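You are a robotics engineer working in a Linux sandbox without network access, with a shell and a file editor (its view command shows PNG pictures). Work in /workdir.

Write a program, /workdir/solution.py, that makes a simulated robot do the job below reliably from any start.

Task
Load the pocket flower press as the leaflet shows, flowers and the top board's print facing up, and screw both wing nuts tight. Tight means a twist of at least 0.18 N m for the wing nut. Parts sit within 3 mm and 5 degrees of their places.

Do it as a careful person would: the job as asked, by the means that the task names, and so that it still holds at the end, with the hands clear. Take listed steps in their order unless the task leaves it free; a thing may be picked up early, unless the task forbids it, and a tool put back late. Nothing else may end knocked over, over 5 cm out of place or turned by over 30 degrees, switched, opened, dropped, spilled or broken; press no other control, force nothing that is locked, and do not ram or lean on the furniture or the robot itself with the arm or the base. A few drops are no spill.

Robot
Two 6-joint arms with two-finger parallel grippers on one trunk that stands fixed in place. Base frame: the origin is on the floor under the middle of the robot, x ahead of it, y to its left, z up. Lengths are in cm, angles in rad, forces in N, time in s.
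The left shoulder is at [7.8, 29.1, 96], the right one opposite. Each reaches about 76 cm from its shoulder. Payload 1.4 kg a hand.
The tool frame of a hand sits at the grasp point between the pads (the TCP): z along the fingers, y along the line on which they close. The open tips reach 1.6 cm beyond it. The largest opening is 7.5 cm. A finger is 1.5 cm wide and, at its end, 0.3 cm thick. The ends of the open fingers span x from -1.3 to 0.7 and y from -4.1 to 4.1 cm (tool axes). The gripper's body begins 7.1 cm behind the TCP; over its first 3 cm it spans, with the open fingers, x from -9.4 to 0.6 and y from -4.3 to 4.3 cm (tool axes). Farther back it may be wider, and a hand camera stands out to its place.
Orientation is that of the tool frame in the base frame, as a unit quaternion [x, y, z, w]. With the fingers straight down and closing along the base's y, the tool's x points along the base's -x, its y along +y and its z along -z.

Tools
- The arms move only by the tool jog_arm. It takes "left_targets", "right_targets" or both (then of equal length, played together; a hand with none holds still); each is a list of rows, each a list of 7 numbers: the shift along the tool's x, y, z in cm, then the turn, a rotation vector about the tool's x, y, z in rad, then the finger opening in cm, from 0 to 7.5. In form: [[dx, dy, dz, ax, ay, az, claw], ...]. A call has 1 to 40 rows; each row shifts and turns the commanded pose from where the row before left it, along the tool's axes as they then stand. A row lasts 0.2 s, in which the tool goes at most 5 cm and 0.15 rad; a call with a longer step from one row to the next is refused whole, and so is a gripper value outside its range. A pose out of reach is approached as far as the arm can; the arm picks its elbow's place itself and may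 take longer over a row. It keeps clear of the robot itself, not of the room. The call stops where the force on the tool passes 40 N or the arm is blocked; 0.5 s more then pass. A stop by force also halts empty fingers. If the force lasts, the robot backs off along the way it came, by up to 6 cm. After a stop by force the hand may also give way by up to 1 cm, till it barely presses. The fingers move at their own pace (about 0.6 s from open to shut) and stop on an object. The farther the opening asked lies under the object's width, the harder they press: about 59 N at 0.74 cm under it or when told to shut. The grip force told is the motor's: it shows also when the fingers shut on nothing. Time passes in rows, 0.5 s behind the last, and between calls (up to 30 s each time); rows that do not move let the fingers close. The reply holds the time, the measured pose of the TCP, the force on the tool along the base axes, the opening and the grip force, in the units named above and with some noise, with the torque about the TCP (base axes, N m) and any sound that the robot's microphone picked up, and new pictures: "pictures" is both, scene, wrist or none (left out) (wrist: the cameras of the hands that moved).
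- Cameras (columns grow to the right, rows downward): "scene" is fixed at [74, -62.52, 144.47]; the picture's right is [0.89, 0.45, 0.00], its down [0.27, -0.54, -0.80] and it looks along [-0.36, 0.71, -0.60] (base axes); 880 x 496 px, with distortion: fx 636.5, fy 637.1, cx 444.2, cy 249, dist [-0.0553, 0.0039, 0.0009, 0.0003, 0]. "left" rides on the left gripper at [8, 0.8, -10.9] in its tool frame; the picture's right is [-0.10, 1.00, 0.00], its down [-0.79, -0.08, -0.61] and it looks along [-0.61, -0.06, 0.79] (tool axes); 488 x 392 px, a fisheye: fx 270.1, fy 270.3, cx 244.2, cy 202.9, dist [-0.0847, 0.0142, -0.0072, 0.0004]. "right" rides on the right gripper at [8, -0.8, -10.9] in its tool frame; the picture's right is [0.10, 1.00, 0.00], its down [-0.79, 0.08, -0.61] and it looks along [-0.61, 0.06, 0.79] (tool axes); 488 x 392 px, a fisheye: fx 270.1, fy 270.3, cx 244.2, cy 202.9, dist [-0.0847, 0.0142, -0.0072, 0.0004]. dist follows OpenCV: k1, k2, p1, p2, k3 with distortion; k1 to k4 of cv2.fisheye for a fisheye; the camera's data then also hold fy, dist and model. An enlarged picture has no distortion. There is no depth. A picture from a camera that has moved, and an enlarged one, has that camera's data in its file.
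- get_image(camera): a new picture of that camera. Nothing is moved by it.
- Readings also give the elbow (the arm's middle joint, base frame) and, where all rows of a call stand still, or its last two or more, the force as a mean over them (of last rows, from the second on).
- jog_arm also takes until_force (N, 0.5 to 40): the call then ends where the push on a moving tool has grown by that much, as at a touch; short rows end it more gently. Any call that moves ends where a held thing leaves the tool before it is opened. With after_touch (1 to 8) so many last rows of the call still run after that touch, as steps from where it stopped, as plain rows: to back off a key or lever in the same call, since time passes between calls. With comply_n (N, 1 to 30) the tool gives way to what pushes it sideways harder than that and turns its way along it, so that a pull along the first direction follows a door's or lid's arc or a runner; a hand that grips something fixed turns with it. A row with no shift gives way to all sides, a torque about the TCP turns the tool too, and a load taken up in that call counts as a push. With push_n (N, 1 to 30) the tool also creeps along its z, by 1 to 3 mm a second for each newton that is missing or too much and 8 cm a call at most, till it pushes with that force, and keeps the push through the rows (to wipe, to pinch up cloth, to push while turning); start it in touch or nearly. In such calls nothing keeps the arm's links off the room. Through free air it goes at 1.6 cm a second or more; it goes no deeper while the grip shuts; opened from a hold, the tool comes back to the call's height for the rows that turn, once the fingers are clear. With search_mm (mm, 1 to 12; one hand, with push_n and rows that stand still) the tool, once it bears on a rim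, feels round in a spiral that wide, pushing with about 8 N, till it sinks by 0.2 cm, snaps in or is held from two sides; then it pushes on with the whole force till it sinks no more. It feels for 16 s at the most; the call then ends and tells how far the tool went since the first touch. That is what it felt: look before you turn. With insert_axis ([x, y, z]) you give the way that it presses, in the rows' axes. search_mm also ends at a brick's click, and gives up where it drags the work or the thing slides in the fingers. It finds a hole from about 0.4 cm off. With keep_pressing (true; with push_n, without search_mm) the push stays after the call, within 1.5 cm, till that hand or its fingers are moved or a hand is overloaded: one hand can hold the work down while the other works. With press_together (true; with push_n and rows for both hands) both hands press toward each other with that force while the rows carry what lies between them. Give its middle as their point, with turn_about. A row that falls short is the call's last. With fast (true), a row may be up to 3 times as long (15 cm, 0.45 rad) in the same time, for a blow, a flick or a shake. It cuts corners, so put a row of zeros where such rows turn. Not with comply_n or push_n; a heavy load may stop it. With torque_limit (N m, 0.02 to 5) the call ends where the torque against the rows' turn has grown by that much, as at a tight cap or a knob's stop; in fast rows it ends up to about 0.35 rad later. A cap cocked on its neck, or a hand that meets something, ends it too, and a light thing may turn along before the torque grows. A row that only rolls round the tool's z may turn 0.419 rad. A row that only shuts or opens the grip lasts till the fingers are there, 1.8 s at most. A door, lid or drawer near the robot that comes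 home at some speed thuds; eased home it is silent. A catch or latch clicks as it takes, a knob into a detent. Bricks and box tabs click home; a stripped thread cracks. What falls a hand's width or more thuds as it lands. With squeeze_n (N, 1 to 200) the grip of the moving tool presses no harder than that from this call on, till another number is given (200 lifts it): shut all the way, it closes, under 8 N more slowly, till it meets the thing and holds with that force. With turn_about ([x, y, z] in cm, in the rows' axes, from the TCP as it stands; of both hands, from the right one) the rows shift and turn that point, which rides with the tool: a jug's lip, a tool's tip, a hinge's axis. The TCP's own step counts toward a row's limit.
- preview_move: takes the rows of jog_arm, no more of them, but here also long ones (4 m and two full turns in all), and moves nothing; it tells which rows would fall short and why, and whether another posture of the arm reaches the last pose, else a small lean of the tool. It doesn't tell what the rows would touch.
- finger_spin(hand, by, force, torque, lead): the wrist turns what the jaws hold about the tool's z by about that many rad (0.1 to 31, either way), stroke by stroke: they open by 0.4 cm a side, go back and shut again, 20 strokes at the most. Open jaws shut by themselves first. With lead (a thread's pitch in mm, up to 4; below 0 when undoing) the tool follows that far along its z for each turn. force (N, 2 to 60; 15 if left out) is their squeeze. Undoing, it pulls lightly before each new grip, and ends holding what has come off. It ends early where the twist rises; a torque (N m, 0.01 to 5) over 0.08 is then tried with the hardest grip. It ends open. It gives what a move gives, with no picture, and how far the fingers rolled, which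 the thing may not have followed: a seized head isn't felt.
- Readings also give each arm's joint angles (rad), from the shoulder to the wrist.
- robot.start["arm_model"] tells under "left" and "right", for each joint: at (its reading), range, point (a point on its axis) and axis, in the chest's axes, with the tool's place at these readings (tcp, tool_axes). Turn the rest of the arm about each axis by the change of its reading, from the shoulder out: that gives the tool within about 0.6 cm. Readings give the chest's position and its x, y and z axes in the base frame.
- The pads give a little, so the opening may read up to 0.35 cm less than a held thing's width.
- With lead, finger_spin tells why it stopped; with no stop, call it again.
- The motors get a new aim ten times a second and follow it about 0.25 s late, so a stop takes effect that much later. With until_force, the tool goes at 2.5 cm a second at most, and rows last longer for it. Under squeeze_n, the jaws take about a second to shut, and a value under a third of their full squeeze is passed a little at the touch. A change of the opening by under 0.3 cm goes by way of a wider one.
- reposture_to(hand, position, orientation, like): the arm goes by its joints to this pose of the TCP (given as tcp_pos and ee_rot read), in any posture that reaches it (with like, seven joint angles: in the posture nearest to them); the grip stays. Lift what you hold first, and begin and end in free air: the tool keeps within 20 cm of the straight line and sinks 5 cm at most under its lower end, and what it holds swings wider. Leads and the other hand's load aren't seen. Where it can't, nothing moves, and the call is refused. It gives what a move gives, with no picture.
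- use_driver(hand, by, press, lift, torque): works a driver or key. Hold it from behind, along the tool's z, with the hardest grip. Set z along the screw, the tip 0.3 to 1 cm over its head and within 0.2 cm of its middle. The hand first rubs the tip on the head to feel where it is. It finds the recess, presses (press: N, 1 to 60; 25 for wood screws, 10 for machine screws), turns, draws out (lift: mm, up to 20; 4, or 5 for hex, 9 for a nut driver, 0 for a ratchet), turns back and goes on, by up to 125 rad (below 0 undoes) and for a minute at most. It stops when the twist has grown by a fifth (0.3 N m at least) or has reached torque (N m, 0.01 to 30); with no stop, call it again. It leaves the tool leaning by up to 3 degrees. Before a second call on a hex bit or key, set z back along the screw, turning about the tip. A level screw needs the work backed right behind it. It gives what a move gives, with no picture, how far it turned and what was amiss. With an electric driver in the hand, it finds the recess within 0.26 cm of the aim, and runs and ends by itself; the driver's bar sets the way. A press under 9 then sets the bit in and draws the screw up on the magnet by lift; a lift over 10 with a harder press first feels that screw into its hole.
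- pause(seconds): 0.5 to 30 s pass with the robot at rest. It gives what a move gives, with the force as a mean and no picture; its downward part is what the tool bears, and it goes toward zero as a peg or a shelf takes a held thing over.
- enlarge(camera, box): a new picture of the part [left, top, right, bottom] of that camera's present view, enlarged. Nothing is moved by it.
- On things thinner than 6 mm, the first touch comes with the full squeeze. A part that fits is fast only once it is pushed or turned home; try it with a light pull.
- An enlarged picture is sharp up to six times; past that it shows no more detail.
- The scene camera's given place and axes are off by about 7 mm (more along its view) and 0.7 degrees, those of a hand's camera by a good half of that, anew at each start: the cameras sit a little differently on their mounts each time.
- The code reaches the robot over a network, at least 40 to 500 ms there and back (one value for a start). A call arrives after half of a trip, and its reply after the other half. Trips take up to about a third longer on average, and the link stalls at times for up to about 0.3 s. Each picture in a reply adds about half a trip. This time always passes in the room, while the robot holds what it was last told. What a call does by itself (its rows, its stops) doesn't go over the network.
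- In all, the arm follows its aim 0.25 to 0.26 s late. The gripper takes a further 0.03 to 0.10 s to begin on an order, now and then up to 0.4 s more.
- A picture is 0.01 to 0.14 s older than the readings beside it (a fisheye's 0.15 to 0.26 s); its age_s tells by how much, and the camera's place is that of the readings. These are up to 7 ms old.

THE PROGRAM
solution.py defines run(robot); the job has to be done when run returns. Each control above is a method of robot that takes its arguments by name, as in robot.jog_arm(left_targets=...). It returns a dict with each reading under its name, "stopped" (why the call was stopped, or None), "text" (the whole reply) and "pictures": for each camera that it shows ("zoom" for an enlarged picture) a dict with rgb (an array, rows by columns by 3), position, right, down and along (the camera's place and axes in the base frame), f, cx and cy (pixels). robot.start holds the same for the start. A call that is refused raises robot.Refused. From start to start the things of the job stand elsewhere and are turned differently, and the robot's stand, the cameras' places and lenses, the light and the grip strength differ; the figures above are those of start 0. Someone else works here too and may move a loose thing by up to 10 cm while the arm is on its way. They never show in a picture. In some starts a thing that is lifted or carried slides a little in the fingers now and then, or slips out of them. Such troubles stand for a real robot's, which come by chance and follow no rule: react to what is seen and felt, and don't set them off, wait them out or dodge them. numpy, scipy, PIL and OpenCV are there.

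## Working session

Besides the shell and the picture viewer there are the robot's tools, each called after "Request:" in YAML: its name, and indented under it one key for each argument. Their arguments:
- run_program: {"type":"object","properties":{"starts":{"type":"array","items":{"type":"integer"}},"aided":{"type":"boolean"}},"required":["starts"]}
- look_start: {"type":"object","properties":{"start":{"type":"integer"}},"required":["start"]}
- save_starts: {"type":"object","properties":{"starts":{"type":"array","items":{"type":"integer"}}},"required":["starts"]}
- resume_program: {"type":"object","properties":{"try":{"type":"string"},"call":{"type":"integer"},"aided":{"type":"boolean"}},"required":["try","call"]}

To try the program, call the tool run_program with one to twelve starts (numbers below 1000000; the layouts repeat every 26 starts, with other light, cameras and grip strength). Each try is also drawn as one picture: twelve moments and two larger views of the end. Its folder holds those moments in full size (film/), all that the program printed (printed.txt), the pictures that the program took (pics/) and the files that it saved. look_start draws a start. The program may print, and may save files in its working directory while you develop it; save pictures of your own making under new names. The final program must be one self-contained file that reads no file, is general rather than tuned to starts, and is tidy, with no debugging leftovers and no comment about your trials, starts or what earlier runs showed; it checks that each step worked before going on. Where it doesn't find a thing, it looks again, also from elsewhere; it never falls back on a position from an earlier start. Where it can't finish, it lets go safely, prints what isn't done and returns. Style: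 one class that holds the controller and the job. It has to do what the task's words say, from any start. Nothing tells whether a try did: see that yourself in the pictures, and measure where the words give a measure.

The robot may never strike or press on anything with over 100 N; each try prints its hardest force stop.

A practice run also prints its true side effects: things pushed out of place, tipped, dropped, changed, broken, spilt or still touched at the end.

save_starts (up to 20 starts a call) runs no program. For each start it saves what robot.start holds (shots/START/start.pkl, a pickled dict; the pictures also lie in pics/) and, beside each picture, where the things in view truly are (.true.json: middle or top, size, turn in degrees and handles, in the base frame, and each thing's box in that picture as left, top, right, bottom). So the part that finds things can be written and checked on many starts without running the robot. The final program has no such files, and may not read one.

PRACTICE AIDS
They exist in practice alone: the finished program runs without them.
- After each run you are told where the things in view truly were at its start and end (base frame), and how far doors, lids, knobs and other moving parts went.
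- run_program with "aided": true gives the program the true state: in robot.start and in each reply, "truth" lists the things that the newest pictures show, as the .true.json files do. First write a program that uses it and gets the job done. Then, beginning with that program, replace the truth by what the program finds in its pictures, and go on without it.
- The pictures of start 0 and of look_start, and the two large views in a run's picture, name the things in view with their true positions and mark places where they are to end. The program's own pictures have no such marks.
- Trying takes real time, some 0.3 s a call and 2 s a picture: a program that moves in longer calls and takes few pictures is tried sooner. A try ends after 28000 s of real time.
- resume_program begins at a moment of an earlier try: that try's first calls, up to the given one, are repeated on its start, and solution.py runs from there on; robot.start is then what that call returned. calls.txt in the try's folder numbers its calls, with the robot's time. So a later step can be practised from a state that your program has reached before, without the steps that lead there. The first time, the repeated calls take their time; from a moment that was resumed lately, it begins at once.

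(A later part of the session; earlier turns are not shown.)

Request:
run_program:
  starts: [54,55,57,59,61,63,64,65,66,68,71,77]
  aided: true

```text
start 54: the program ran to its end; ended at 1356 s after 635 calls; force stops 0; side effects: none; picture: runs/034_start54/film.png
truly, at the start (base frame, cm): pocket press base middle [43.1, 6.4, 78.9], turned -46.0 degrees; fern blotter middle [60.9, -2.6, 77.8], turned -42.0 degrees; vent card middle [49.5, 12.4, 77.8], turned -48.0 degrees; daisy blotter middle [35.5, 31.0, 77.8], turned -34.0 degrees; vent card middle [32.2, 2.6, 77.8], turned -46.0 degrees; top board middle [43.9, 37.9, 78.1], turned -49.0 degrees; thick washer middle [51.3, -12.6, 78.0], turned -58.0 degrees; thick washer middle [54.3, -17.3, 78.0], turned -58.0 degrees; wing nut middle [55.1, -10.2, 77.7], turned -58.0 degrees; wing nut middle [58.1, -15.0, 77.7], turned -58.0 degrees; drying rest middle [32.2, 2.6, 76.8], turned -46.0 degrees; waxed sheet middle [26.9, 24.0, 76.0], turned 135.0 degrees; drying rest middle [35.5, 31.0, 76.8], turned -34.0 degrees; drying rest middle [49.5, 12.4, 76.8], turned -48.0 degrees; drying rest middle [43.9, 37.9, 76.8], turned -49.0 degrees; paper cup middle [30.9, 49.4, 80.5], turned 135.0 degrees
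truly, at the end (base frame, cm): pocket press base middle [42.4, 6.3, 78.9], turned -58.0 degrees; fern blotter middle [42.5, 6.3, 78.4], turned -58.0 degrees; vent card middle [42.4, 6.2, 79.6], turned -58.0 degrees; daisy blotter middle [42.5, 6.3, 79.2], turned -58.0 degrees; vent card middle [42.4, 6.2, 78.8], turned -58.0 degrees; top board middle [42.3, 6.4, 80.3], turned -57.0 degrees; thick washer middle [38.9, 11.9, 81.0], turned -31.0 degrees; thick washer middle [45.9, 0.8, 81.0], turned -43.0 degrees; wing nut middle [45.9, 0.7, 82.1], turned 83.0 degrees; wing nut middle [38.9, 11.9, 82.1], turned -14.0 degrees; paper cup middle [30.9, 49.4, 80.5], turned 135.0 degrees; drying rest middle [35.5, 31.0, 76.8], turned -34.0 degrees; drying rest middle [43.9, 37.9, 76.8], turned -49.0 degrees; waxed sheet middle [26.9, 24.0, 76.0], turned 135.0 degrees; petal card middle [44.2, 51.2, 76.1], turned 133.0 degrees; grass seed head middle [49.1, 59.6, 76.1], turned 135.0 degrees
DONE slip:take_card:vent@142 cpu 49 calls 635 clock 1356

start 55: the program ran to its end; ended at 1330 s after 539 calls; force stops 0; side effects: none; picture: runs/034_start55/film.png
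truly, at the start (base frame, cm): pocket press base middle [45.0, 0.3, 78.9], turned -41.0 degrees; fern blotter middle [64.4, -8.9, 77.8], turned -21.0 degrees; vent card middle [53.4, 7.7, 77.8], turned -45.0 degrees; daisy blotter middle [37.2, 24.7, 77.8], turned -41.0 degrees; vent card middle [41.2, -9.7, 77.8], turned -48.0 degrees; top board middle [44.1, 28.7, 78.1], turned -43.0 degrees; thick washer middle [50.1, -21.1, 78.0], turned -64.0 degrees; thick washer middle [52.6, -26.1, 78.0], turned -64.0 degrees; wing nut middle [53.0, -18.9, 77.7], turned 115.0 degrees; wing nut middle [56.5, -24.2, 77.7], turned -64.0 degrees; waxed sheet middle [26.9, 17.0, 76.0], turned 135.0 degrees; drying rest middle [37.2, 24.7, 76.8], turned -41.0 degrees; drying rest middle [41.2, -9.7, 76.8], turned -48.0 degrees; drying rest middle [53.4, 7.7, 76.8], turned -45.0 degrees; drying rest middle [44.1, 28.7, 76.8], turned -43.0 degrees; paper cup middle [30.9, 42.3, 80.5], turned 135.0 degrees
truly, at the end (base frame, cm): pocket press base middle [45.0, 0.8, 78.9], turned -53.0 degrees; fern blotter middle [45.0, 0.9, 78.4], turned -53.0 degrees; vent card middle [45.0, 0.8, 79.6], turned -53.0 degrees; daisy blotter middle [45.0, 0.8, 79.2], turned -53.0 degrees; vent card middle [44.9, 0.8, 78.8], turned -53.0 degrees; top board middle [44.9, 0.9, 80.3], turned -52.0 degrees; thick washer middle [49.0, -4.4, 81.0], turned -56.0 degrees; thick washer middle [41.0, 6.2, 81.0], turned -31.0 degrees; wing nut middle [41.0, 6.1, 82.1], turned 162.0 degrees; wing nut middle [49.0, -4.4, 82.1], turned 83.0 degrees; paper cup middle [30.9, 42.3, 80.5], turned 135.0 degrees; drying rest middle [37.2, 24.7, 76.8], turned -41.0 degrees; petal card middle [44.2, 44.2, 76.1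], turned 133.0 degrees; drying rest middle [44.1, 28.7, 76.8], turned -43.0 degrees; waxed sheet middle [26.9, 17.0, 76.0], turned 135.0 degrees; rose petal middle [51.8, 48.7, 76.1], turned 135.0 degrees
DONE  cpu 45 calls 539 clock 1330

start 57: the program ran to its end; ended at 1280 s after 533 calls; force stops 0; side effects: none; picture: runs/034_start57/film.png
truly, at the start (base frame, cm): pocket press base middle [44.3, 0.6, 78.9], turned -45.0 degrees; fern blotter middle [63.8, -13.3, 77.8], turned -43.0 degrees; vent card middle [50.8, 9.5, 77.8], turned -50.0 degrees; daisy blotter middle [36.2, 26.9, 77.8], turned -43.0 degrees; vent card middle [34.0, -6.3, 77.8], turned -58.0 degrees; top board middle [43.7, 31.8, 78.1], turned -44.0 degrees; thick washer middle [48.3, -17.7, 78.0], turned -56.0 degrees; thick washer middle [51.4, -22.4, 78.0], turned -56.0 degrees; wing nut middle [52.0, -15.3, 77.7], turned -56.0 degrees; wing nut middle [55.1, -19.9, 77.7], turned -56.0 degrees; waxed sheet middle [26.9, 17.0, 76.0], turned 135.0 degrees; drying rest middle [36.2, 26.9, 76.8], turned -43.0 degrees; drying rest middle [50.8, 9.5, 76.8], turned -50.0 degrees; drying rest middle [43.7, 31.8, 76.8], turned -44.0 degrees; peg board middle [51.7, -18.8, 77.0], turned -56.0 degrees; paper cup middle [30.9, 42.3, 80.5], turned 135.0 degrees
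truly, at the end (base frame, cm): pocket press base middle [43.4, 0.5, 78.9], turned -61.0 degrees; fern blotter middle [43.4, 0.4, 78.4], turned -61.0 degrees; vent card middle [43.4, 0.4, 79.6], turned -61.0 degrees; daisy blotter middle [43.4, 0.4, 79.2], turned -61.0 degrees; vent card middle [43.4, 0.4, 78.8], turned -61.0 degrees; top board middle [43.3, 0.6, 80.3], turned -60.0 degrees; thick washer middle [46.6, -5.2, 81.0], turned -54.0 degrees; thick washer middle [40.2, 6.3, 81.0], turned -33.0 degrees; wing nut middle [46.6, -5.3, 82.1], turned 84.0 degrees; wing nut middle [40.2, 6.2, 82.1], turned -25.0 degrees; paper cup middle [30.9, 42.3, 80.5], turned 135.0 degrees; drying rest middle [36.2, 26.9, 76.8], turned -43.0 degrees; drying rest middle [43.7, 31.8, 76.8], turned -44.0 degrees; petal card middle [44.2, 44.2, 76.1], turned 133.0 degrees; waxed sheet middle [26.9, 17.0, 76.0], turned 135.0 degrees; rose petal middle [51.8, 48.7, 76.1], turned 135.0 degrees
DONE  cpu 47 calls 533 clock 1280

start 59: the program ran to its end; ended at 968 s after 447 calls; force stops 0; side effects: none; picture: runs/034_start59/film.png
truly, at the start (base frame, cm): pocket press base middle [46.2, 3.9, 78.9], turned -48.0 degrees; fern blotter middle [63.6, -4.9, 77.8], turned -49.0 degrees; vent card middle [47.0, 16.2, 77.8], turned -54.0 degrees; daisy blotter middle [34.1, 31.2, 77.8], turned -50.0 degrees; vent card middle [39.4, -4.3, 77.8], turned -49.0 degrees; top board middle [42.2, 39.7, 78.1], turned -42.0 degrees; thick washer middle [53.5, -15.5, 78.0], turned -61.0 degrees; thick washer middle [56.2, -20.5, 78.0], turned -61.0 degrees; wing nut middle [57.3, -13.4, 77.7], turned -61.0 degrees; wing nut middle [60.1, -18.3, 77.7], turned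 -61.0 degrees; waxed sheet middle [26.9, 24.0, 76.0], turned 135.0 degrees; drying rest middle [47.0, 16.2, 76.8], turned -54.0 degrees; drying rest middle [34.1, 31.2, 76.8], turned -50.0 degrees; peg board middle [56.8, -16.9, 77.0], turned -61.0 degrees; drying rest middle [42.2, 39.7, 76.8], turned -42.0 degrees; drying rest middle [63.6, -4.9, 76.8], turned -49.0 degrees
truly, at the end (base frame, cm): pocket press base middle [45.7, 3.0, 78.9], turned -54.0 degrees; fern blotter middle [45.8, 3.0, 78.4], turned -54.0 degrees; vent card middle [45.8, 2.9, 79.6], turned -54.0 degrees; daisy blotter middle [45.8, 2.9, 79.2], turned -54.0 degrees; vent card middle [45.8, 2.9, 78.8], turned -54.0 degrees; top board middle [45.7, 3.1, 80.3], turned -53.0 degrees; thick washer middle [41.8, 8.3, 81.0], turned -35.0 degrees; thick washer middle [49.7, -2.3, 81.0], turned -40.0 degrees; wing nut middle [49.6, -2.3, 82.1], turned 85.0 degrees; wing nut middle [41.8, 8.3, 82.6], turned -68.0 degrees; paper cup middle [30.9, 49.4, 80.5], turned 135.0 degrees; drying rest middle [34.1, 31.2, 76.8], turned -50.0 degrees; drying rest middle [42.2, 39.7, 76.8], turned -42.0 degrees; waxed sheet middle [26.9, 24.0, 76.0], turned 135.0 degrees; petal card middle [44.2, 51.2, 76.1], turned 133.0 degrees; drying rest middle [47.0, 16.2, 76.8], turned -54.0 degrees
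UNFINISHED screwing the second wing nut the press was lost from sight 445 calibrate@22 cpu 62 calls 447 clock 968

start 61: the program ran to its end; ended at 1405 s after 540 calls; force stops 0; side effects: none; picture: runs/034_start61/film.png
truly, at the start (base frame, cm): pocket press base middle [46.6, 4.2, 78.9], turned -54.0 degrees; fern blotter middle [64.5, -3.8, 77.8], turned -54.0 degrees; vent card middle [50.2, 14.1, 77.8], turned -45.0 degrees; daisy blotter middle [34.3, 33.4, 77.8], turned -51.0 degrees; vent card middle [33.6, 1.3, 77.8], turned -28.0 degrees; top board middle [41.1, 39.7, 78.1], turned -54.0 degrees; thick washer middle [52.0, -18.9, 78.0], turned -33.0 degrees; thick washer middle [56.7, -21.9, 78.0], turned -33.0 degrees; wing nut middle [54.4, -15.2, 77.7], turned -33.0 degrees; wing nut middle [59.1, -18.3, 77.7], turned -33.0 degrees; paper cup middle [30.9, 49.4, 80.5], turned 135.0 degrees; drying rest middle [34.3, 33.4, 76.8], turned -51.0 degrees; drying rest middle [41.1, 39.7, 76.8], turned -54.0 degrees; petal card middle [44.2, 51.2, 76.1], turned 133.0 degrees; waxed sheet middle [26.9, 24.0, 76.0], turned 135.0 degrees; ruled pad middle [3.3, 56.9, 76.2], turned 138.0 degrees
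truly, at the end (base frame, cm): pocket press base middle [45.8, 4.2, 78.9], turned -66.0 degrees; fern blotter middle [45.7, 4.2, 78.4], turned -66.0 degrees; vent card middle [45.7, 4.1, 79.6], turned -66.0 degrees; daisy blotter middle [45.7, 4.1, 79.2], turned -66.0 degrees; vent card middle [45.8, 4.2, 78.8], turned -66.0 degrees; top board middle [45.7, 4.3, 80.3], turned -65.0 degrees; thick washer middle [43.1, 10.3, 81.0], turned -12.0 degrees; thick washer middle [48.4, -1.7, 81.0], turned -19.0 degrees; wing nut middle [48.4, -1.8, 82.1], turned 79.0 degrees; wing nut middle [43.1, 10.2, 82.1], turned -16.0 degrees; paper cup middle [30.9, 49.4, 80.5], turned 135.0 degrees; drying rest middle [34.3, 33.4, 76.8], turned -51.0 degrees; drying rest middle [41.1, 39.7, 76.8], turned -54.0 degrees; waxed sheet middle [26.9, 24.0, 76.0], turned 135.0 degrees; petal card middle [44.2, 51.2, 76.1], turned 133.0 degrees; grass seed head middle [49.1, 59.6, 76.1], turned 135.0 degrees
DONE  cpu 58 calls 540 clock 1404

start 63: the program ran to its end; ended at 1240 s after 584 calls; force stops 0; side effects: none; picture: runs/034_start63/film.png
truly, at the start (base frame, cm): pocket press base middle [45.2, -2.6, 78.9], turned -46.0 degrees; fern blotter middle [66.9, -11.0, 77.8], turned -26.0 degrees; vent card middle [46.3, 8.3, 77.8], turned -44.0 degrees; daisy blotter middle [34.5, 24.8, 77.8], turned -54.0 degrees; vent card middle [37.5, -10.7, 77.8], turned -54.0 degrees; top board middle [43.2, 31.1, 78.1], turned -52.0 degrees; thick washer middle [52.8, -24.1, 78.0], turned -48.0 degrees; thick washer middle [56.5, -28.2, 78.0], turned -48.0 degrees; wing nut middle [56.0, -21.1, 77.7], turned -48.0 degrees; wing nut middle [59.8, -25.3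, 77.7], turned -48.0 degrees; waxed sheet middle [26.9, 17.0, 76.0], turned 135.0 degrees; drying rest middle [34.5, 24.8, 76.8], turned -54.0 degrees; drying rest middle [46.3, 8.3, 76.8], turned -44.0 degrees; drying rest middle [37.5, -10.7, 76.8], turned -54.0 degrees; drying rest middle [43.2, 31.1, 76.8], turned -52.0 degrees; paper cup middle [30.9, 42.3, 80.5], turned 135.0 degrees
truly, at the end (base frame, cm): pocket press base middle [44.2, -2.3, 78.9], turned -59.0 degrees; fern blotter middle [44.3, -2.3, 78.4], turned -59.0 degrees; vent card middle [44.1, -2.3, 79.6], turned -60.0 degrees; daisy blotter middle [44.2, -2.3, 79.2], turned -59.0 degrees; vent card middle [44.1, -2.4, 78.8], turned -59.0 degrees; top board middle [44.1, -2.2, 80.3], turned -58.0 degrees; thick washer middle [47.6, -7.9, 81.0], turned -41.0 degrees; thick washer middle [40.9, 3.5, 81.0], turned -19.0 degrees; wing nut middle [40.8, 3.4, 82.1], turned -14.0 degrees; wing nut middle [47.6, -7.9, 82.1], turned 99.0 degrees; paper cup middle [30.9, 42.3, 80.5], turned 135.0 degrees; drying rest middle [34.5, 24.8, 76.8], turned -54.0 degrees; drying rest middle [43.2, 31.1, 76.8], turned -52.0 degrees; petal card middle [44.2, 44.2, 76.1], turned 133.0 degrees; waxed sheet middle [26.9, 17.0, 76.0], turned 135.0 degrees; rose petal middle [51.8, 48.7, 76.1], turned 135.0 degrees
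DONE  cpu 65 calls 584 clock 1240

start 64: the program ran to its end; ended at 1235 s after 569 calls; force stops 0; side effects: none; picture: runs/034_start64/film.png
truly, at the start (base frame, cm): pocket press base middle [41.1, 4.0, 78.9], turned -47.0 degrees; fern blotter middle [65.6, -14.3, 77.8], turned -22.0 degrees; vent card middle [50.3, 8.4, 77.8], turned -43.0 degrees; daisy blotter middle [38.5, 24.4, 77.8], turned -46.0 degrees; vent card middle [35.5, -8.2, 77.8], turned -24.0 degrees; top board middle [41.6, 32.7, 78.1], turned -54.0 degrees; thick washer middle [45.2, -17.2, 78.0], turned -39.0 degrees; thick washer middle [49.6, -20.8, 78.0], turned -39.0 degrees; wing nut middle [48.0, -13.8, 77.7], turned -39.0 degrees; wing nut middle [52.3, -17.4, 77.7], turned -39.0 degrees; paper cup middle [30.9, 42.3, 80.5], turned 135.0 degrees; petal card middle [44.2, 44.2, 76.1], turned 133.0 degrees; drying rest middle [41.6, 32.7, 76.8], turned -54.0 degrees; drying rest middle [38.5, 24.4, 76.8], turned -46.0 degrees; grass seed head middle [49.1, 52.6, 76.1], turned 135.0 degrees; flower stalk middle [32.6, 69.1, 76.8], turned 135.0 degrees
truly, at the end (base frame, cm): pocket press base middle [41.3, 4.2, 78.9], turned -61.0 degrees; fern blotter middle [41.2, 4.2, 78.4], turned -61.0 degrees; vent card middle [41.4, 4.1, 79.6], turned -61.0 degrees; daisy blotter middle [41.3, 4.1, 79.2], turned -61.0 degrees; vent card middle [41.4, 4.1, 78.8], turned -61.0 degrees; top board middle [41.2, 4.3, 80.3], turned -60.0 degrees; thick washer middle [44.5, -1.5, 81.0], turned -34.0 degrees; thick washer middle [38.1, 9.9, 81.0], turned -11.0 degrees; wing nut middle [38.1, 10.0, 82.1], turned -14.0 degrees; wing nut middle [44.4, -1.6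, 82.1], turned 89.0 degrees; paper cup middle [30.9, 42.3, 80.5], turned 135.0 degrees; drying rest middle [41.6, 32.7, 76.8], turned -54.0 degrees; drying rest middle [38.5, 24.4, 76.8], turned -46.0 degrees; petal card middle [44.2, 44.2, 76.1], turned 133.0 degrees; waxed sheet middle [26.9, 17.0, 76.0], turned 135.0 degrees; rose petal middle [51.8, 48.7, 76.1], turned 135.0 degrees
DONE  cpu 49 calls 569 clock 1235

start 65: the program ran to its end; ended at 1525 s after 763 calls; force stops 0; side effects: none; picture: runs/034_start65/film.png
truly, at the start (base frame, cm): pocket press base middle [41.4, 4.4, 78.9], turned -47.0 degrees; fern blotter middle [63.3, -11.8, 77.8], turned -50.0 degrees; vent card middle [48.8, 8.7, 77.8], turned -43.0 degrees; daisy blotter middle [37.3, 22.1, 77.8], turned -45.0 degrees; vent card middle [32.3, -0.6, 77.8], turned -51.0 degrees; top board middle [42.5, 31.0, 78.1], turned -49.0 degrees; thick washer middle [46.2, -17.4, 78.0], turned -49.0 degrees; thick washer middle [49.9, -21.6, 78.0], turned -49.0 degrees; wing nut middle [49.6, -14.5, 77.7], turned -49.0 degrees; wing nut middle [53.2, -18.7, 77.7], turned -49.0 degrees; paper cup middle [30.9, 42.3, 80.5], turned 135.0 degrees; petal card middle [44.2, 44.2, 76.1], turned 133.0 degrees; drying rest middle [42.5, 31.0, 76.8], turned -49.0 degrees; grass seed head middle [49.1, 52.6, 76.1], turned 135.0 degrees; flower stalk middle [32.6, 69.1, 76.8], turned 135.0 degrees; ruled pad middle [3.3, 49.8, 76.2], turned 138.0 degrees
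truly, at the end (base frame, cm): pocket press base middle [39.7, 4.7, 78.9], turned -54.0 degrees; fern blotter middle [39.6, 4.6, 78.4], turned -55.0 degrees; vent card middle [39.7, 4.8, 78.8], turned -54.0 degrees; daisy blotter middle [39.6, 4.6, 79.2], turned -55.0 degrees; vent card middle [39.6, 4.7, 79.6], turned -55.0 degrees; top board middle [39.6, 4.7, 80.3], turned -54.0 degrees; thick washer middle [43.5, -0.6, 81.0], turned -34.0 degrees; thick washer middle [35.8, 10.1, 81.0], turned -17.0 degrees; wing nut middle [43.5, -0.7, 82.1], turned 145.0 degrees; wing nut middle [35.8, 10.0, 82.1], turned 13.0 degrees; paper cup middle [30.9, 42.3, 80.5], turned 135.0 degrees; drying rest middle [42.5, 31.0, 76.8], turned -49.0 degrees; petal card middle [44.2, 44.2, 76.1], turned 133.0 degrees; drying rest middle [37.3, 22.1, 76.8], turned -45.0 degrees; waxed sheet middle [26.9, 17.0, 76.0], turned 135.0 degrees; rose petal middle [51.8, 48.7, 76.1], turned 135.0 degrees
DONE thread_card@98 see_part_at_bolt@271 thread_part@416 cpu 54 calls 763 clock 1525

start 66: the program ran to its end; ended at 1411 s after 558 calls; force stops 0; side effects: none; picture: runs/034_start66/film.png
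truly, at the start (base frame, cm): pocket press base middle [42.5, 2.6, 78.9], turned -48.0 degrees; fern blotter middle [55.7, -10.1, 77.8], turned -50.0 degrees; vent card middle [46.7, 10.6, 77.8], turned -45.0 degrees; daisy blotter middle [30.3, 27.9, 77.8], turned -44.0 degrees; vent card middle [30.6, -4.7, 77.8], turned -53.0 degrees; top board middle [37.8, 35.2, 78.1], turned -41.0 degrees; thick washer middle [44.5, -16.2, 78.0], turned -60.0 degrees; thick washer middle [47.3, -21.0, 78.0], turned -60.0 degrees; wing nut middle [48.3, -14.0, 77.7], turned -60.0 degrees; wing nut middle [51.1, -18.8, 77.7], turned -60.0 degrees; waxed sheet middle [23.3, 20.5, 76.0], turned 135.0 degrees; drying rest middle [30.6, -4.7, 76.8], turned -53.0 degrees; drying rest middle [46.7, 10.6, 76.8], turned -45.0 degrees; drying rest middle [30.3, 27.9, 76.8], turned -44.0 degrees; drying rest middle [37.8, 35.2, 76.8], turned -41.0 degrees; drying rest middle [55.7, -10.1, 76.8], turned -50.0 degrees
truly, at the end (base frame, cm): pocket press base middle [42.1, 2.1, 78.9], turned -57.0 degrees; fern blotter middle [42.2, 2.1, 78.4], turned -57.0 degrees; vent card middle [42.1, 2.0, 78.8], turned -56.0 degrees; daisy blotter middle [42.1, 2.2, 79.2], turned -57.0 degrees; vent card middle [42.1, 2.1, 79.6], turned -57.0 degrees; top board middle [42.0, 2.2, 80.3], turned -56.0 degrees; thick washer middle [45.7, -3.4, 81.0], turned -53.0 degrees; thick washer middle [38.4, 7.6, 81.0], turned -22.0 degrees; wing nut middle [38.5, 7.6, 82.1], turned -1.0 degrees; wing nut middle [45.7, -3.4, 82.1], turned 138.0 degrees; paper cup middle [27.4, 45.8, 80.5], turned 135.0 degrees; drying rest middle [37.8, 35.2, 76.8], turned -41.0 degrees; drying rest middle [30.3, 27.9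, 76.8], turned -44.0 degrees; petal card middle [40.7, 47.7, 76.1], turned 133.0 degrees; waxed sheet middle [23.3, 20.5, 76.0], turned 135.0 degrees; rose petal middle [48.3, 52.3, 76.1], turned 135.0 degrees
DONE  cpu 85 calls 558 clock 1410

start 68: the program ran to its end; ended at 1348 s after 661 calls; force stops 0; side effects: none; picture: runs/034_start68/film.png
truly, at the start (base frame, cm): pocket press base middle [42.3, 1.5, 78.9], turned -38.0 degrees; fern blotter middle [67.9, -7.1, 77.8], turned -62.0 degrees; vent card middle [51.6, 8.8, 77.8], turned -42.0 degrees; daisy blotter middle [34.7, 25.4, 77.8], turned -52.0 degrees; vent card middle [35.6, -9.7, 77.8], turned -41.0 degrees; top board middle [40.7, 32.0, 78.1], turned -47.0 degrees; thick washer middle [47.6, -17.6, 78.0], turned -50.0 degrees; thick washer middle [51.2, -21.9, 78.0], turned -50.0 degrees; wing nut middle [51.0, -14.8, 77.7], turned -50.0 degrees; wing nut middle [54.6, -19.1, 77.7], turned -50.0 degrees; waxed sheet middle [26.9, 17.0, 76.0], turned 135.0 degrees; peg board middle [51.1, -18.3, 77.0], turned -50.0 degrees; drying rest middle [34.7, 25.4, 76.8], turned -52.0 degrees; drying rest middle [51.6, 8.8, 76.8], turned -42.0 degrees; drying rest middle [40.7, 32.0, 76.8], turned -47.0 degrees; paper cup middle [30.9, 42.3, 80.5], turned 135.0 degrees
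truly, at the end (base frame, cm): pocket press base middle [41.7, 1.2, 78.9], turned -55.0 degrees; fern blotter middle [41.7, 1.3, 78.4], turned -55.0 degrees; vent card middle [41.8, 1.2, 79.6], turned -55.0 degrees; daisy blotter middle [41.6, 1.2, 79.2], turned -55.0 degrees; vent card middle [41.6, 1.2, 78.8], turned -55.0 degrees; top board middle [41.7, 1.2, 80.3], turned -54.0 degrees; thick washer middle [45.5, -4.1, 81.0], turned -47.0 degrees; thick washer middle [37.8, 6.7, 81.0], turned -35.0 degrees; wing nut middle [45.5, -4.1, 82.1], turned 100.0 degrees; wing nut middle [37.9, 6.6, 82.1], turned -21.0 degrees; paper cup middle [30.9, 42.3, 80.5], turned 135.0 degrees; drying rest middle [40.7, 32.0, 76.8], turned -47.0 degrees; drying rest middle [34.7, 25.4, 76.8], turned -51.0 degrees; petal card middle [44.2, 44.2, 76.1], turned 133.0 degrees; waxed sheet middle [26.9, 17.0, 76.0], turned 135.0 degrees; rose petal middle [51.8, 48.7, 76.1], turned 135.0 degrees
DONE thread_part@307 cpu 50 calls 661 clock 1348

start 71: the program ran to its end; ended at 1226 s after 554 calls; force stops 0; side effects: none; picture: runs/034_start71/film.png
truly, at the start (base frame, cm): pocket press base middle [44.4, 6.8, 78.9], turned -34.0 degrees; fern blotter middle [68.8, -0.8, 77.8], turned -71.0 degrees; vent card middle [52.2, 14.9, 77.8], turned -45.0 degrees; daisy blotter middle [36.3, 33.0, 77.8], turned -50.0 degrees; vent card middle [31.2, 1.5, 77.8], turned -36.0 degrees; top board middle [44.6, 37.2, 78.1], turned -45.0 degrees; thick washer middle [48.1, -13.7, 78.0], turned -11.0 degrees; thick washer middle [53.6, -14.8, 78.0], turned -11.0 degrees; wing nut middle [49.0, -9.4, 77.7], turned -11.0 degrees; wing nut middle [53.7,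 -11.3, 77.7], turned -179.0 degrees; waxed sheet middle [26.9, 24.0, 76.0], turned 135.0 degrees; drying rest middle [31.2, 1.5, 76.8], turned -36.0 degrees; drying rest middle [36.3, 33.0, 76.8], turned -50.0 degrees; drying rest middle [52.2, 14.9, 76.8], turned -45.0 degrees; drying rest middle [44.6, 37.2, 76.8], turned -45.0 degrees; paper cup middle [30.9, 49.4, 80.5], turned 135.0 degrees
truly, at the end (base frame, cm): pocket press base middle [44.1, 6.6, 78.9], turned -47.0 degrees; fern blotter middle [44.1, 6.6, 78.4], turned -47.0 degrees; vent card middle [44.2, 6.5, 78.8], turned -47.0 degrees; daisy blotter middle [44.1, 6.6, 79.2], turned -47.0 degrees; vent card middle [44.1, 6.5, 79.6], turned -47.0 degrees; top board middle [44.2, 6.6, 80.3], turned -46.0 degrees; thick washer middle [48.6, 1.8, 81.0], turned -7.0 degrees; thick washer middle [39.6, 11.4, 81.0], turned 17.0 degrees; wing nut middle [48.6, 1.8, 82.1], turned 129.0 degrees; wing nut middle [39.6, 11.4, 82.1], turned -179.0 degrees; paper cup middle [30.9, 49.4, 80.5], turned 135.0 degrees; drying rest middle [36.3, 33.0, 76.8], turned -50.0 degrees; drying rest middle [44.6, 37.2, 76.8], turned -45.0 degrees; waxed sheet middle [26.9, 24.0, 76.0], turned 135.0 degrees; petal card middle [44.2, 51.2, 76.1], turned 133.0 degrees; rose petal middle [51.8, 55.8, 76.1], turned 135.0 degrees
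DONE  cpu 46 calls 554 clock 1226

start 77: the program ran to its end; ended at 1150 s after 515 calls; force stops 0; side effects: none; picture: runs/034_start77/film.png
truly, at the start (base frame, cm): pocket press base middle [45.6, 6.0, 78.9], turned -46.0 degrees; fern blotter middle [60.2, -4.7, 77.8], turned -45.0 degrees; vent card middle [50.5, 13.1, 77.8], turned -47.0 degrees; daisy blotter middle [35.6, 32.3, 77.8], turned -48.0 degrees; vent card middle [38.2, -1.2, 77.8], turned -30.0 degrees; top board middle [41.0, 39.7, 78.1], turned -49.0 degrees; thick washer middle [48.7, -15.2, 78.0], turned -24.0 degrees; thick washer middle [53.9, -17.5, 78.0], turned -24.0 degrees; wing nut middle [50.5, -11.2, 77.7], turned -24.0 degrees; wing nut middle [55.6, -13.4, 77.7], turned -24.0 degrees; drying rest middle [38.2, -1.2, 76.8], turned -30.0 degrees; waxed sheet middle [26.9, 24.0, 76.0], turned 135.0 degrees; drying rest middle [50.5, 13.1, 76.8], turned -47.0 degrees; drying rest middle [35.6, 32.3, 76.8], turned -48.0 degrees; drying rest middle [41.0, 39.7, 76.8], turned -49.0 degrees; peg board middle [52.2, -14.3, 77.0], turned -24.0 degrees
truly, at the end (base frame, cm): pocket press base middle [44.4, 5.5, 78.9], turned -56.0 degrees; fern blotter middle [44.5, 5.4, 78.4], turned -56.0 degrees; vent card middle [44.5, 5.4, 78.8], turned -56.0 degrees; daisy blotter middle [44.3, 5.5, 79.2], turned -56.0 degrees; vent card middle [44.4, 5.4, 79.6], turned -56.0 degrees; top board middle [44.4, 5.5, 80.3], turned -55.0 degrees; thick washer middle [40.7, 11.0, 81.0], turned -3.0 degrees; thick washer middle [48.2, 0.0, 81.0], turned -14.0 degrees; wing nut middle [40.7, 10.9, 82.1], turned 3.0 degrees; wing nut middle [48.2, 0.0, 82.1],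 turned 117.0 degrees; paper cup middle [30.9, 49.4, 80.5], turned 135.0 degrees; drying rest middle [35.6, 32.3, 76.8], turned -48.0 degrees; drying rest middle [41.0, 39.7, 76.8], turned -49.0 degrees; waxed sheet middle [26.9, 24.0, 76.0], turned 135.0 degrees; petal card middle [44.2, 51.2, 76.1], turned 133.0 degrees; rose petal middle [51.8, 55.8, 76.1], turned 135.0 degrees
DONE  cpu 46 calls 515 clock 1150
```

```bash
cd /workdir; cp -r src dev/src_034; head -12 runs/034_start59/log.txt | cut -c1-220; tail -32 runs/034_start59/log.txt | cut -c1-200
```

```text
0 CP s0 t0 wall0
22 calibrate<5 left -> False q 0.39 0.46 0.27 (23.76 -0.36 78.48 | 5.3 -0.2 -42.4) [  1.44  -1.17   1.     3.1    2.13 -21.25] 
41 calibrate<24 left -> True q 0.74 0.82 0.73 (44.37 3.35 78.20 | 0.0 -0.0 -48.6) [ 0.39  0.89 -0.29  4.18 -0.69 -3.61] 
59 calibrate<42 right -> True q 0.74 0.71 0.66 (45.69 4.47 78.20 | 0.0 -0.0 -48.0) [ 0.62  0.28 -0.74  0.72 -0.58  4.92] 
60 CP s1 t132 wall230
62 sight_card<61 left fern -> ((62.06 -5.90 78.18 | -0.3 -0.1 -49.9) True) q 0.88 
69 take_card<60 left fern -> True q 0.88 5.19
70 see_card<69 left -> rec q 0.69 (-5.25 -0.11 4.81 | 0.6 -33.3 -178.9)
72 see_card<71 left -> rec q 0.74 (-5.09 -0.10 4.61 | 0.7 -33.7 -178.6)
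75 locate_press<73 left -> rec q 0.75 0.19 0.75 (44.39 3.32 78.20 | 0.0 -0.0 -48.5)
77 see_card<76 left -> rec q 0.70 (-5.10 -0.08 4.63 | 0.5 -33.7 -178.9)
87 see_card<86 left -> rec q 0.77 (-5.11 -0.09 4.65 | 0.6 -33.7 -178.7)
336 turn_nut<334 right rec -> False q w1.23 gent1 to h-5 T0.08 t685
338 sight_nut<337 right -> ((49.83 -1.04 82.07 | 0.0 -0.0 175.2) 0.00) q 0.84 0.74 
341 turn_nut<339 right rec -> False q w3.24 gent1 to h-4 T0.11 t702
343 sight_nut<342 right -> ((49.69 -0.94 82.05 | 0.0 -0.0 85.0) -0.01) q 0.78 0.75 
345 turn_nut<343 right rec -> False q w1.23 gent1 to h-4 T0.09 t718
347 sight_nut<346 right -> ((49.82 -0.97 82.03 | 0.0 -0.0 -2.8) -0.03) q 0.84 0.74 
349 turn_nut<347 right rec -> False q w3.24 gent1 to h-4 T0.07 t733
351 sight_nut<350 right -> ((49.81 -0.95 82.00 | 0.0 -0.0 -92.8) -0.03) q 0.76 0.76 
354 turn_nut<352 right rec -> False q w1.23 gent1 to h-4 T0.10 t751
356 sight_nut<355 right -> ((49.68 -1.02 81.97 | 0.0 -0.0 176.0) -0.05) q 0.83 0.70 
361 turn_nut<359 right rec -> False q w3.24 gent1 to h-4 T0.10 t771
363 sight_nut<362 right -> ((49.65 -0.99 81.95 | 0.0 -0.0 86.4) -0.04) q 0.76 0.74 
366 turn_nut<364 right rec -> False q w1.23 gent1 to h-4 T0.11 t789
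368 sight_nut<367 right -> ((49.55 -1.06 81.94 | 0.0 -0.0 -3.9) -0.06) q 0.84 0.70 
374 turn_nut<372 right rec -> False q w3.24 gent1 to h-4 T0.16 t813
376 sight_nut<375 right -> ((49.59 -1.12 81.88 | 0.0 -0.0 -91.7) -0.04) q 0.76 0.74 
   >> 378 jog_arm ['stopped in row 4 (right hand): the torque grew by the amount asked; the commanded pose is now the measured one']
389 turn_nut<376 right rec -> True q w1.14 gent1 to h63 T0.07 t836
391 screw<286 right -> True q 0.70 0.76 0.74 
395 CP s11 t854 wall2181
398 locate_press<396 right -> rec q 0.38 0.42 0.51 (45.26 3.69 78.20 | 0.0 -0.0 -54.7)
400 sight_part<399 right nut -> (59.77 -16.93 77.47 | 1.6 -0.9 119.8) q 0.38 0.46 0.38 
403 sight_part<402 right nut -> (59.82 -16.94 77.52 | 1.5 -0.8 119.7) q 0.79 
405 take_part<398 right nut -> True q 0.46 0.38 0.79 3.27 p26
407 see_part_at_bolt<406 right -1 -> [41.6   9.32 81.8 ] q 0.83 0.77 0.32 [-1.5 -2.7 15.1]
415 see_part_at_bolt<414 right -1 -> [41.63  9.05 81.88] q 0.74 0.78 0.79 [0.3 -0.2 -1.3]
416 thread_part<405 right -1 -> True q 0.74 0.78 0.79 
420 locate_press<418 right -> rec q 0.39 0.40 0.48 (45.09 3.69 78.20 | 0.0 -0.0 -53.9)
421 sight_nut<420 right -> ((41.37 9.15 82.45 | 0.0 -0.0 111.8) 0.48) q 0.87 0.65 
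421 part_is_on<420 right nut -1 -> True q 0.87 0.65 
421 CP s12 t904 wall2306
424 locate_press<422 left -> rec q 0.55 0.30 0.24 (43.94 2.45 78.20 | 0.0 -0.0 -53.6)
```

```bash
cd /workdir; sed -n '/CP s1 /,/CP s2 /p' runs/034_start65/log.txt | cut -c1-200; sed -n '/CP s7 /,/CP s9 /p' runs/034_start65/log.txt | cut -c1-200; echo; sed -n '/CP s7 /,/CP s9 /p' runs/034_start68/log.txt | cut -c1-200
```

```text
39 CP s1 t88 wall136
41 sight_card<40 left fern -> ((63.25 -11.34 78.25 | -0.0 -0.0 -49.5) True) q 0.55 0.52 0.85 
47 take_card<39 left fern -> True q 0.55 0.52 0.85 5.15
48 see_card<47 left -> rec q 0.84 (-5.94 -0.02 5.47 | 0.1 -38.4 -179.6)
50 see_card<49 left -> rec q 0.75 (-5.89 -0.02 5.42 | 0.2 -38.5 -179.7)
53 locate_press<51 left -> rec q 0.76 (41.06 4.79 78.20 | 0.0 -0.0 -45.9)
55 see_card<54 left -> rec q 0.76 (-5.89 -0.02 5.43 | 0.0 -38.6 -179.7)
64 see_card<63 left -> rec q 0.81 (-6.03 0.01 5.32 | 0.1 -37.5 -179.9)
64 lower_card<55 left -> False q 0.81 ['[12.2 2.8 -4.5]', '[12.0 1.6 3.4]']
67 see_card<66 left -> rec q 0.75 (-6.01 0.01 5.31 | 0.1 -37.5 -179.9)
71 see_card<70 left -> rec q 0.80 (-6.14 0.02 5.17 | 0.2 -36.4 -180.0)
71 lower_card<67 left -> False q 0.80 ['[11.5 3.2 -4.3]', '[11.3 2.8 4.0]']
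74 see_card<73 left -> rec q 0.76 (-6.12 0.02 5.15 | 0.2 -36.4 179.9)
77 see_card<76 left -> rec q 0.59 (-6.26 0.01 4.73 | 0.3 -33.6 -179.7)
77 lower_card<74 left -> False q 0.59 ['[6.6 1.9 -6.9]', '[6.2 0.8 3.4]']
80 see_card<79 left -> rec q 0.76 (-6.39 0.03 4.78 | 0.2 -32.9 179.9)
87 see_card<86 left -> rec q 0.77 (-6.29 0.03 4.84 | 2.5 -35.7 -180.0)
87 lower_card<80 left -> False q 0.77 ['[9.5 2.1 2.3]', '[9.5 2.2 1.5]']
90 see_card<89 left -> rec q 0.77 (-6.30 0.03 4.87 | 2.5 -35.7 -180.0)
97 see_card<96 left -> rec q 0.60 (-6.46 0.01 4.37 | 2.4 -32.3 -179.7)
97 lower_card<90 left -> False q 0.60 ['[5.2 2.8 -7.4]', '[4.7 1.9 3.6]']
98 thread_card<48 left -> False q 0.77 0.66 0.60 
106 put_back<98 left -> None q 
110 sight_card<109 left fern -> ((63.21 -10.74 78.39 | -0.0 -0.2 -48.8) True) q 0.83 
118 take_card<108 left fern -> True q 0.83 5.17
119 see_card<118 left -> rec q 0.86 (-5.61 -0.08 5.70 | 0.9 -38.4 -178.9)
121 see_card<120 left -> rec q 0.76 (-5.60 -0.08 5.71 | 1.0 -38.5 -179.0)
124 locate_press<122 left -> rec q 0.75 0.39 0.55 (40.30 5.69 78.20 | 0.0 -0.0 -46.4)
126 see_card<125 left -> rec q 0.75 (-5.56 -0.08 5.69 | 1.0 -38.6 -179.0)
134 see_card<133 left -> rec q 0.73 (-5.35 -0.04 5.95 | 0.7 -41.9 -179.3)
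134 lower_card<126 left -> False q 0.73 ['[11.7 1.9 1.9]', '[11.7 2.5 1.8]']
137 see_card<136 left -> rec q 0.79 (-5.33 -0.05 5.95 | 0.7 -42.0 -179.3)
141 see_card<140 left -> rec q 0.72 (-5.33 -0.05 5.94 | 0.8 -42.0 -179.3)
141 lower_card<137 left -> True q 0.72 ['[-2.4 -0.3 -14.3]', '[-2.4 -0.9 -14.4]']
142 thread_card<119 left -> True q 0.79 0.71 0.72 
145 layer_is_on<144 left fern -> True q 0.75 0.88 0.87 
145 CP s2 t290 wall576
234 CP s7 t445 wall827
237 locate_press<235 right -> rec q 0.72 (39.22 5.57 78.20 | 0.0 -0.0 -46.8)
239 search_parts<237 right washer -> None q [('washer', array([ 45.38, -17.58,  77.85]), 1.85), ('washer', array([ 49.15, -21.78,  77.85]), 1.75), ('nut', array([ 52.51, -18.81,  77.01]), 1.54), ('nut
241 sight_part<240 right washer -> (45.19 -17.34 78.02 | -0.3 0.5 5.1) q 0.88 
243 sight_part<242 right washer -> (45.18 -17.35 78.05 | -0.4 0.8 6.4) q 0.82 
245 take_part<239 right washer -> True q 0.88 0.82 1.95 p17
247 see_part_at_bolt<246 right 1 -> [43.74  0.71 81.8 ] q 0.89 0.83 [-1.4 -1.5 14.0]
252 see_part_at_bolt<251 right 1 -> [43.7  0.7 81.8] q 0.75 0.85 [0.3 -0.2 -6.1]
252 thread_part<245 right 1 -> True q 0.83 0.75 0.85 
256 locate_press<254 right -> rec q 0.68 (39.29 5.43 78.20 | 0.0 -0.0 -46.9)
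257 part_is_on<256 right washer 1 -> True q 0.87 
257 CP s8 t492 wall906
260 locate_press<258 right -> rec q 0.68 (39.30 5.45 78.20 | 0.0 -0.0 -46.8)
262 sight_part<261 right washer -> (48.91 -21.81 77.99 | -0.5 0.6 0.7) q 0.90 
265 sight_part<264 right washer -> (48.86 -21.57 78.01 | -0.6 0.9 1.8) q 0.87 
267 sight_part<266 right washer -> (48.84 -21.58 78.04 | -0.6 0.9 2.0) q 0.87 
269 take_part<260 right washer -> True q 0.90 0.87 0.87 1.95 p20
271 see_part_at_bolt<270 right -1 -> None q 0.90 0.50 False
274 locate_press<272 right -> rec q 0.68 (39.39 5.64 78.20 | 0.0 -0.0 -46.8)
276 see_part_at_bolt<275 right -1 -> [35.03 10.53 81.8 ] q 0.93 0.62 [-1.3 2.3 15.2]
280 see_part_at_bolt<279 right -1 -> [35.05 10.52 81.8 ] q 0.85 0.65 [1.5 0.8 1.7]
282 see_part_at_bolt<281 right -1 -> [35.01 10.48 81.97] q 0.87 0.65 [-0.0 0.2 3.9]
292 see_part_at_bolt<291 right -1 -> [34.97 10.39 81.97] q 0.81 0.76 [-0.1 1.1 -5.1]
294 see_part_at_bolt<293 right -1 -> [35.3  10.73 81.6 ] q 0.90 0.71 [-6.1 0.1 4.0]
304 see_part_at_bolt<303 right -1 -> [35.07 10.53 81.6 ] q 0.87 0.56 [4.4 1.3 3.7]
306 see_part_at_bolt<305 right -1 -> [35.11 10.44 81.97] q 0.88 0.67 [2.6 1.7 4.6]
316 see_part_at_bolt<315 right -1 -> [34.95 10.32 81.97] q 0.87 0.77 [-1.2 0.3 0.0]
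318 see_part_at_bolt<317 right -1 -> [35.01 10.35 81.97] q 0.89 0.70 [-4.0 -0.4 4.7]
328 see_part_at_bolt<327 right -1 -> [34.93 10.33 81.97] q 0.84 0.68 [2.3 0.1 -0.0]
330 see_part_at_bolt<329 right -1 -> [35.06 10.42 81.97] q 0.88 0.70 [-1.8 -0.7 5.6]
334 see_part_at_bolt<333 right -1 -> [35.02 10.39 81.97] q 0.86 0.78 [-1.2 0.5 -4.2]
336 see_part_at_bolt<335 right -1 -> [35.14 10.59 81.6 ] q 0.87 0.59 [-3.7 -0.5 2.4]
346 see_part_at_bolt<345 right -1 -> [35.42 10.71 81.6 ] q 0.89 0.52 [-3.9 0.1 -0.7]
348 see_part_at_bolt<347 right -1 -> [35.32 10.65 81.6 ] q 0.85 0.64 [-3.8 -0.5 4.4]
358 see_part_at_bolt<357 right -1 -> [35.52 10.88 81.6 ] q 0.87 0.75 [-5.1 0.5 -0.9]
360 see_part_at_bolt<359 right -1 -> [35.38 10.81 81.6 ] q 0.89 0.59 [-4.1 -0.2 3.4]
370 see_part_at_bolt<369 right -1 -> [35.51 10.94 81.6 ] q 0.85 0.51 [-0.6 -0.2 4.0]
372 see_part_at_bolt<371 right -1 -> [35.23 10.73 82.  ] q 0.88 0.56 [2.0 -0.5 6.2]
379 see_part_at_bolt<378 right -1 -> [35.3  10.68 82.  ] q 0.86 0.74 [-1.9 0.8 -4.1]
381 see_part_at_bolt<380 right -1 -> [35.39 10.86 81.6 ] q 0.87 0.57 [-3.8 -0.2 6.3]
391 see_part_at_bolt<390 right -1 -> [35.3  10.71 81.6 ] q 0.87 0.65 [4.5 -0.0 3.6]
393 see_part_at_bolt<392 right -1 -> [35.36 10.59 81.96] q 0.87 0.68 [2.3 0.2 3.6]
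403 see_part_at_bolt<402 right -1 -> [35.32 10.51 81.96] q 0.87 0.68 [-0.6 0.3 -4.4]
405 see_part_at_bolt<404 right -1 -> [35.44 10.71 81.6 ] q 0.87 0.60 [-4.4 -0.5 3.7]
415 see_part_at_bolt<414 right -1 -> [35.73 11.   81.6 ] q 0.84 0.61 [-5.6 0.2 -0.5]
416 thread_part<269 right -1 -> False q 0.60 0.84 0.61 
422 put_back<416 right -> None q 
426 locate_press<424 right -> rec q 0.65 (39.59 5.57 78.20 | 0.0 -0.0 -48.1)
428 search_parts<426 right washer -> None q [('washer', array([ 48.88, -21.96,  77.61]), 1.75), ('nut', array([ 48.41, -14.84,  77.03]), 1.55), ('nut', array([ 52.17, -19.08,  76.94]), 1.48)]
430 sight_part<429 right washer -> (48.79 -21.59 77.98 | -0.4 0.7 5.8) q 0.90 
437 sight_part<436 right washer -> (48.81 -21.59 78.02 | -0.5 0.9 4.8) q 0.87 
439 take_part<428 right washer -> True q 0.90 0.87 1.95 p20
441 see_part_at_bolt<440 right -1 -> [35.28 10.81 81.8 ] q 0.89 0.75 [-4.3 -3.2 12.7]
451 see_part_at_bolt<450 right -1 -> [35.27 10.84 81.8 ] q 0.85 0.79 [1.4 -0.2 1.8]
453 see_part_at_bolt<452 right -1 -> [35.08 10.61 81.98] q 0.90 0.73 [3.7 -0.8 6.5]
457 see_part_at_bolt<456 right -1 -> [35.17 10.72 81.98] q 0.79 0.81 [-1.1 0.1 -5.8]
457 thread_part<439 right -1 -> True q 0.73 0.79 0.81 
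461 locate_press<459 right -> rec q 0.61 (39.45 5.53 78.20 | 0.0 -0.0 -48.0)
462 part_is_on<461 right washer -1 -> True q 0.82 
462 CP s9 t801 wall1632

152 CP s7 t294 wall555
155 locate_press<153 right -> rec q 0.73 (40.80 1.50 78.20 | 0.0 -0.0 -38.5)
157 search_parts<155 right washer -> None q [('washer', array([ 46.49, -17.89,  77.94]), 1.81), ('washer', array([ 50.05, -22.25,  78.02]), 1.76), ('nut', array([ 49.95, -15.06,  77.14]), 1.58), ('nut
159 sight_part<158 right washer -> (46.43 -17.87 78.08 | -0.4 0.3 0.3) q 0.92 
162 sight_part<161 right washer -> (46.37 -17.67 78.10 | -0.5 0.5 2.3) q 0.89 
164 sight_part<163 right washer -> (46.35 -17.67 78.10 | -0.5 0.5 2.1) q 0.87 
166 take_part<157 right washer -> True q 0.92 0.89 0.87 1.95 p17
168 see_part_at_bolt<167 right 1 -> [46.01 -2.54 81.8 ] q 0.89 0.82 [-0.3 -1.5 16.1]
172 see_part_at_bolt<171 right 1 -> [46.1  -2.68 81.8 ] q 0.81 0.76 [0.4 0.6 -8.1]
172 thread_part<166 right 1 -> True q 0.82 0.81 0.76 
176 locate_press<174 right -> rec q 0.60 (41.07 1.45 78.20 | 0.0 -0.0 -38.7)
177 part_is_on<176 right washer 1 -> True q 0.88 
177 CP s8 t340 wall631
180 locate_press<178 right -> rec q 0.65 (41.09 1.45 78.20 | 0.0 -0.0 -38.7)
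182 sight_part<181 right washer -> (49.86 -21.98 78.12 | -0.5 0.3 4.6) q 0.90 
184 sight_part<183 right washer -> (49.86 -22.08 78.08 | -0.6 0.5 4.3) q 0.90 
186 take_part<180 right washer -> True q 0.90 0.90 2.01 p17
188 see_part_at_bolt<187 right -1 -> [36.09  5.7  81.8 ] q 0.92 0.60 [0.1 -1.1 14.4]
192 see_part_at_bolt<191 right -1 -> [36.09  5.68 81.8 ] q 0.83 0.81 [0.6 0.0 0.0]
194 see_part_at_bolt<193 right -1 -> [36.16  5.75 81.8 ] q 0.87 0.79 [-2.9 0.0 3.5]
198 see_part_at_bolt<197 right -1 -> [36.12  5.73 81.8 ] q 0.82 0.80 [1.1 -0.1 0.2]
200 see_part_at_bolt<199 right -1 -> [36.14  5.74 81.83] q 0.86 0.81 [-1.4 -0.1 5.1]
210 see_part_at_bolt<209 right -1 -> [35.99  5.77 81.83] q 0.86 0.83 [-0.4 -0.9 -0.5]
212 see_part_at_bolt<211 right -1 -> [36.08  5.9  81.77] q 0.89 0.79 [-4.7 -1.0 5.1]
219 see_part_at_bolt<218 right -1 -> [36.04  5.79 81.77] q 0.82 0.81 [0.9 -0.1 0.3]
221 see_part_at_bolt<220 right -1 -> [36.1   5.83 81.8 ] q 0.87 0.80 [-2.1 -0.0 7.0]
225 see_part_at_bolt<224 right -1 -> [36.1   5.77 81.8 ] q 0.90 0.80 [-2.1 0.4 -0.1]
227 see_part_at_bolt<226 right -1 -> [36.17  5.85 81.79] q 0.85 0.79 [-7.3 0.4 5.0]
232 see_part_at_bolt<231 right -1 -> [36.12  5.78 81.79] q 0.81 0.81 [2.2 -0.6 0.3]
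234 see_part_at_bolt<233 right -1 -> [36.19  5.8  81.82] q 0.88 0.77 [-0.4 -0.5 6.4]
238 see_part_at_bolt<237 right -1 -> [36.09  5.71 81.82] q 0.87 0.81 [0.1 -0.2 -0.5]
240 see_part_at_bolt<239 right -1 -> [36.22  5.9  81.78] q 0.88 0.79 [-5.3 -0.4 7.1]
248 see_part_at_bolt<247 right -1 -> [36.14  5.8  81.78] q 0.79 0.82 [0.8 0.0 0.3]
250 see_part_at_bolt<249 right -1 -> [36.18  5.83 81.81] q 0.87 0.80 [-2.4 0.1 5.9]
258 see_part_at_bolt<257 right -1 -> [36.14  5.8  81.81] q 0.88 0.79 [-1.9 0.0 -0.0]
260 see_part_at_bolt<259 right -1 -> [36.19  5.86 81.8 ] q 0.89 0.80 [-5.4 0.0 5.7]
263 see_part_at_bolt<262 right -1 -> [36.15  5.82 81.8 ] q 0.79 0.79 [1.0 -0.1 0.0]
265 see_part_at_bolt<264 right -1 -> [36.23  5.88 81.81] q 0.84 0.75 [-2.3 -0.1 3.8]
275 see_part_at_bolt<274 right -1 -> [36.22  5.82 81.81] q 0.89 0.78 [-2.5 0.0 0.2]
277 see_part_at_bolt<276 right -1 -> [36.23  5.78 81.82] q 0.88 0.78 [-5.1 0.1 6.7]
287 see_part_at_bolt<286 right -1 -> [36.2   5.72 81.82] q 0.82 0.79 [3.7 -0.6 -0.4]
289 see_part_at_bolt<288 right -1 -> [36.31  5.82 81.78] q 0.84 0.78 [-0.4 -0.7 3.8]
299 see_part_at_bolt<298 right -1 -> [36.13  5.87 81.78] q 0.84 0.82 [2.8 -1.5 0.0]
301 see_part_at_bolt<300 right -1 -> [36.27  6.03 81.79] q 0.87 0.79 [-2.0 -1.5 6.2]
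306 see_part_at_bolt<305 right -1 -> [36.15  5.82 81.79] q 0.78 0.81 [2.0 -0.3 -0.1]
307 thread_part<186 right -1 -> False q 0.79 0.78 0.81 
310 put_back<307 right -> None q 
314 locate_press<312 right -> rec q 0.65 (41.16 1.61 78.20 | 0.0 -0.0 -39.4)
316 search_parts<314 right washer -> None q [('washer', array([ 49.93, -22.31,  77.95]), 1.77), ('nut', array([ 49.84, -15.07,  77.19]), 1.62), ('nut', array([ 53.54, -19.41,  76.97]), 1.53)]
318 sight_part<317 right washer -> (49.84 -22.10 78.07 | -0.5 0.3 0.1) q 0.90 
321 sight_part<320 right washer -> (49.84 -22.11 78.07 | -0.7 0.3 0.6) q 0.85 
323 take_part<316 right washer -> True q 0.90 0.85 1.95 p17
325 see_part_at_bolt<324 right -1 -> [36.13  5.85 81.8 ] q 0.90 0.75 [-1.0 -0.3 11.3]
331 see_part_at_bolt<330 right -1 -> [36.08  5.86 81.8 ] q 0.81 0.81 [-1.4 1.2 -5.4]
331 thread_part<323 right -1 -> True q 0.75 0.81 0.81 
335 locate_press<333 right -> rec q 0.63 (41.16 1.52 78.20 | 0.0 -0.0 -39.3)
336 part_is_on<335 right washer -1 -> True q 0.85 
336 CP s9 t590 wall1211
```

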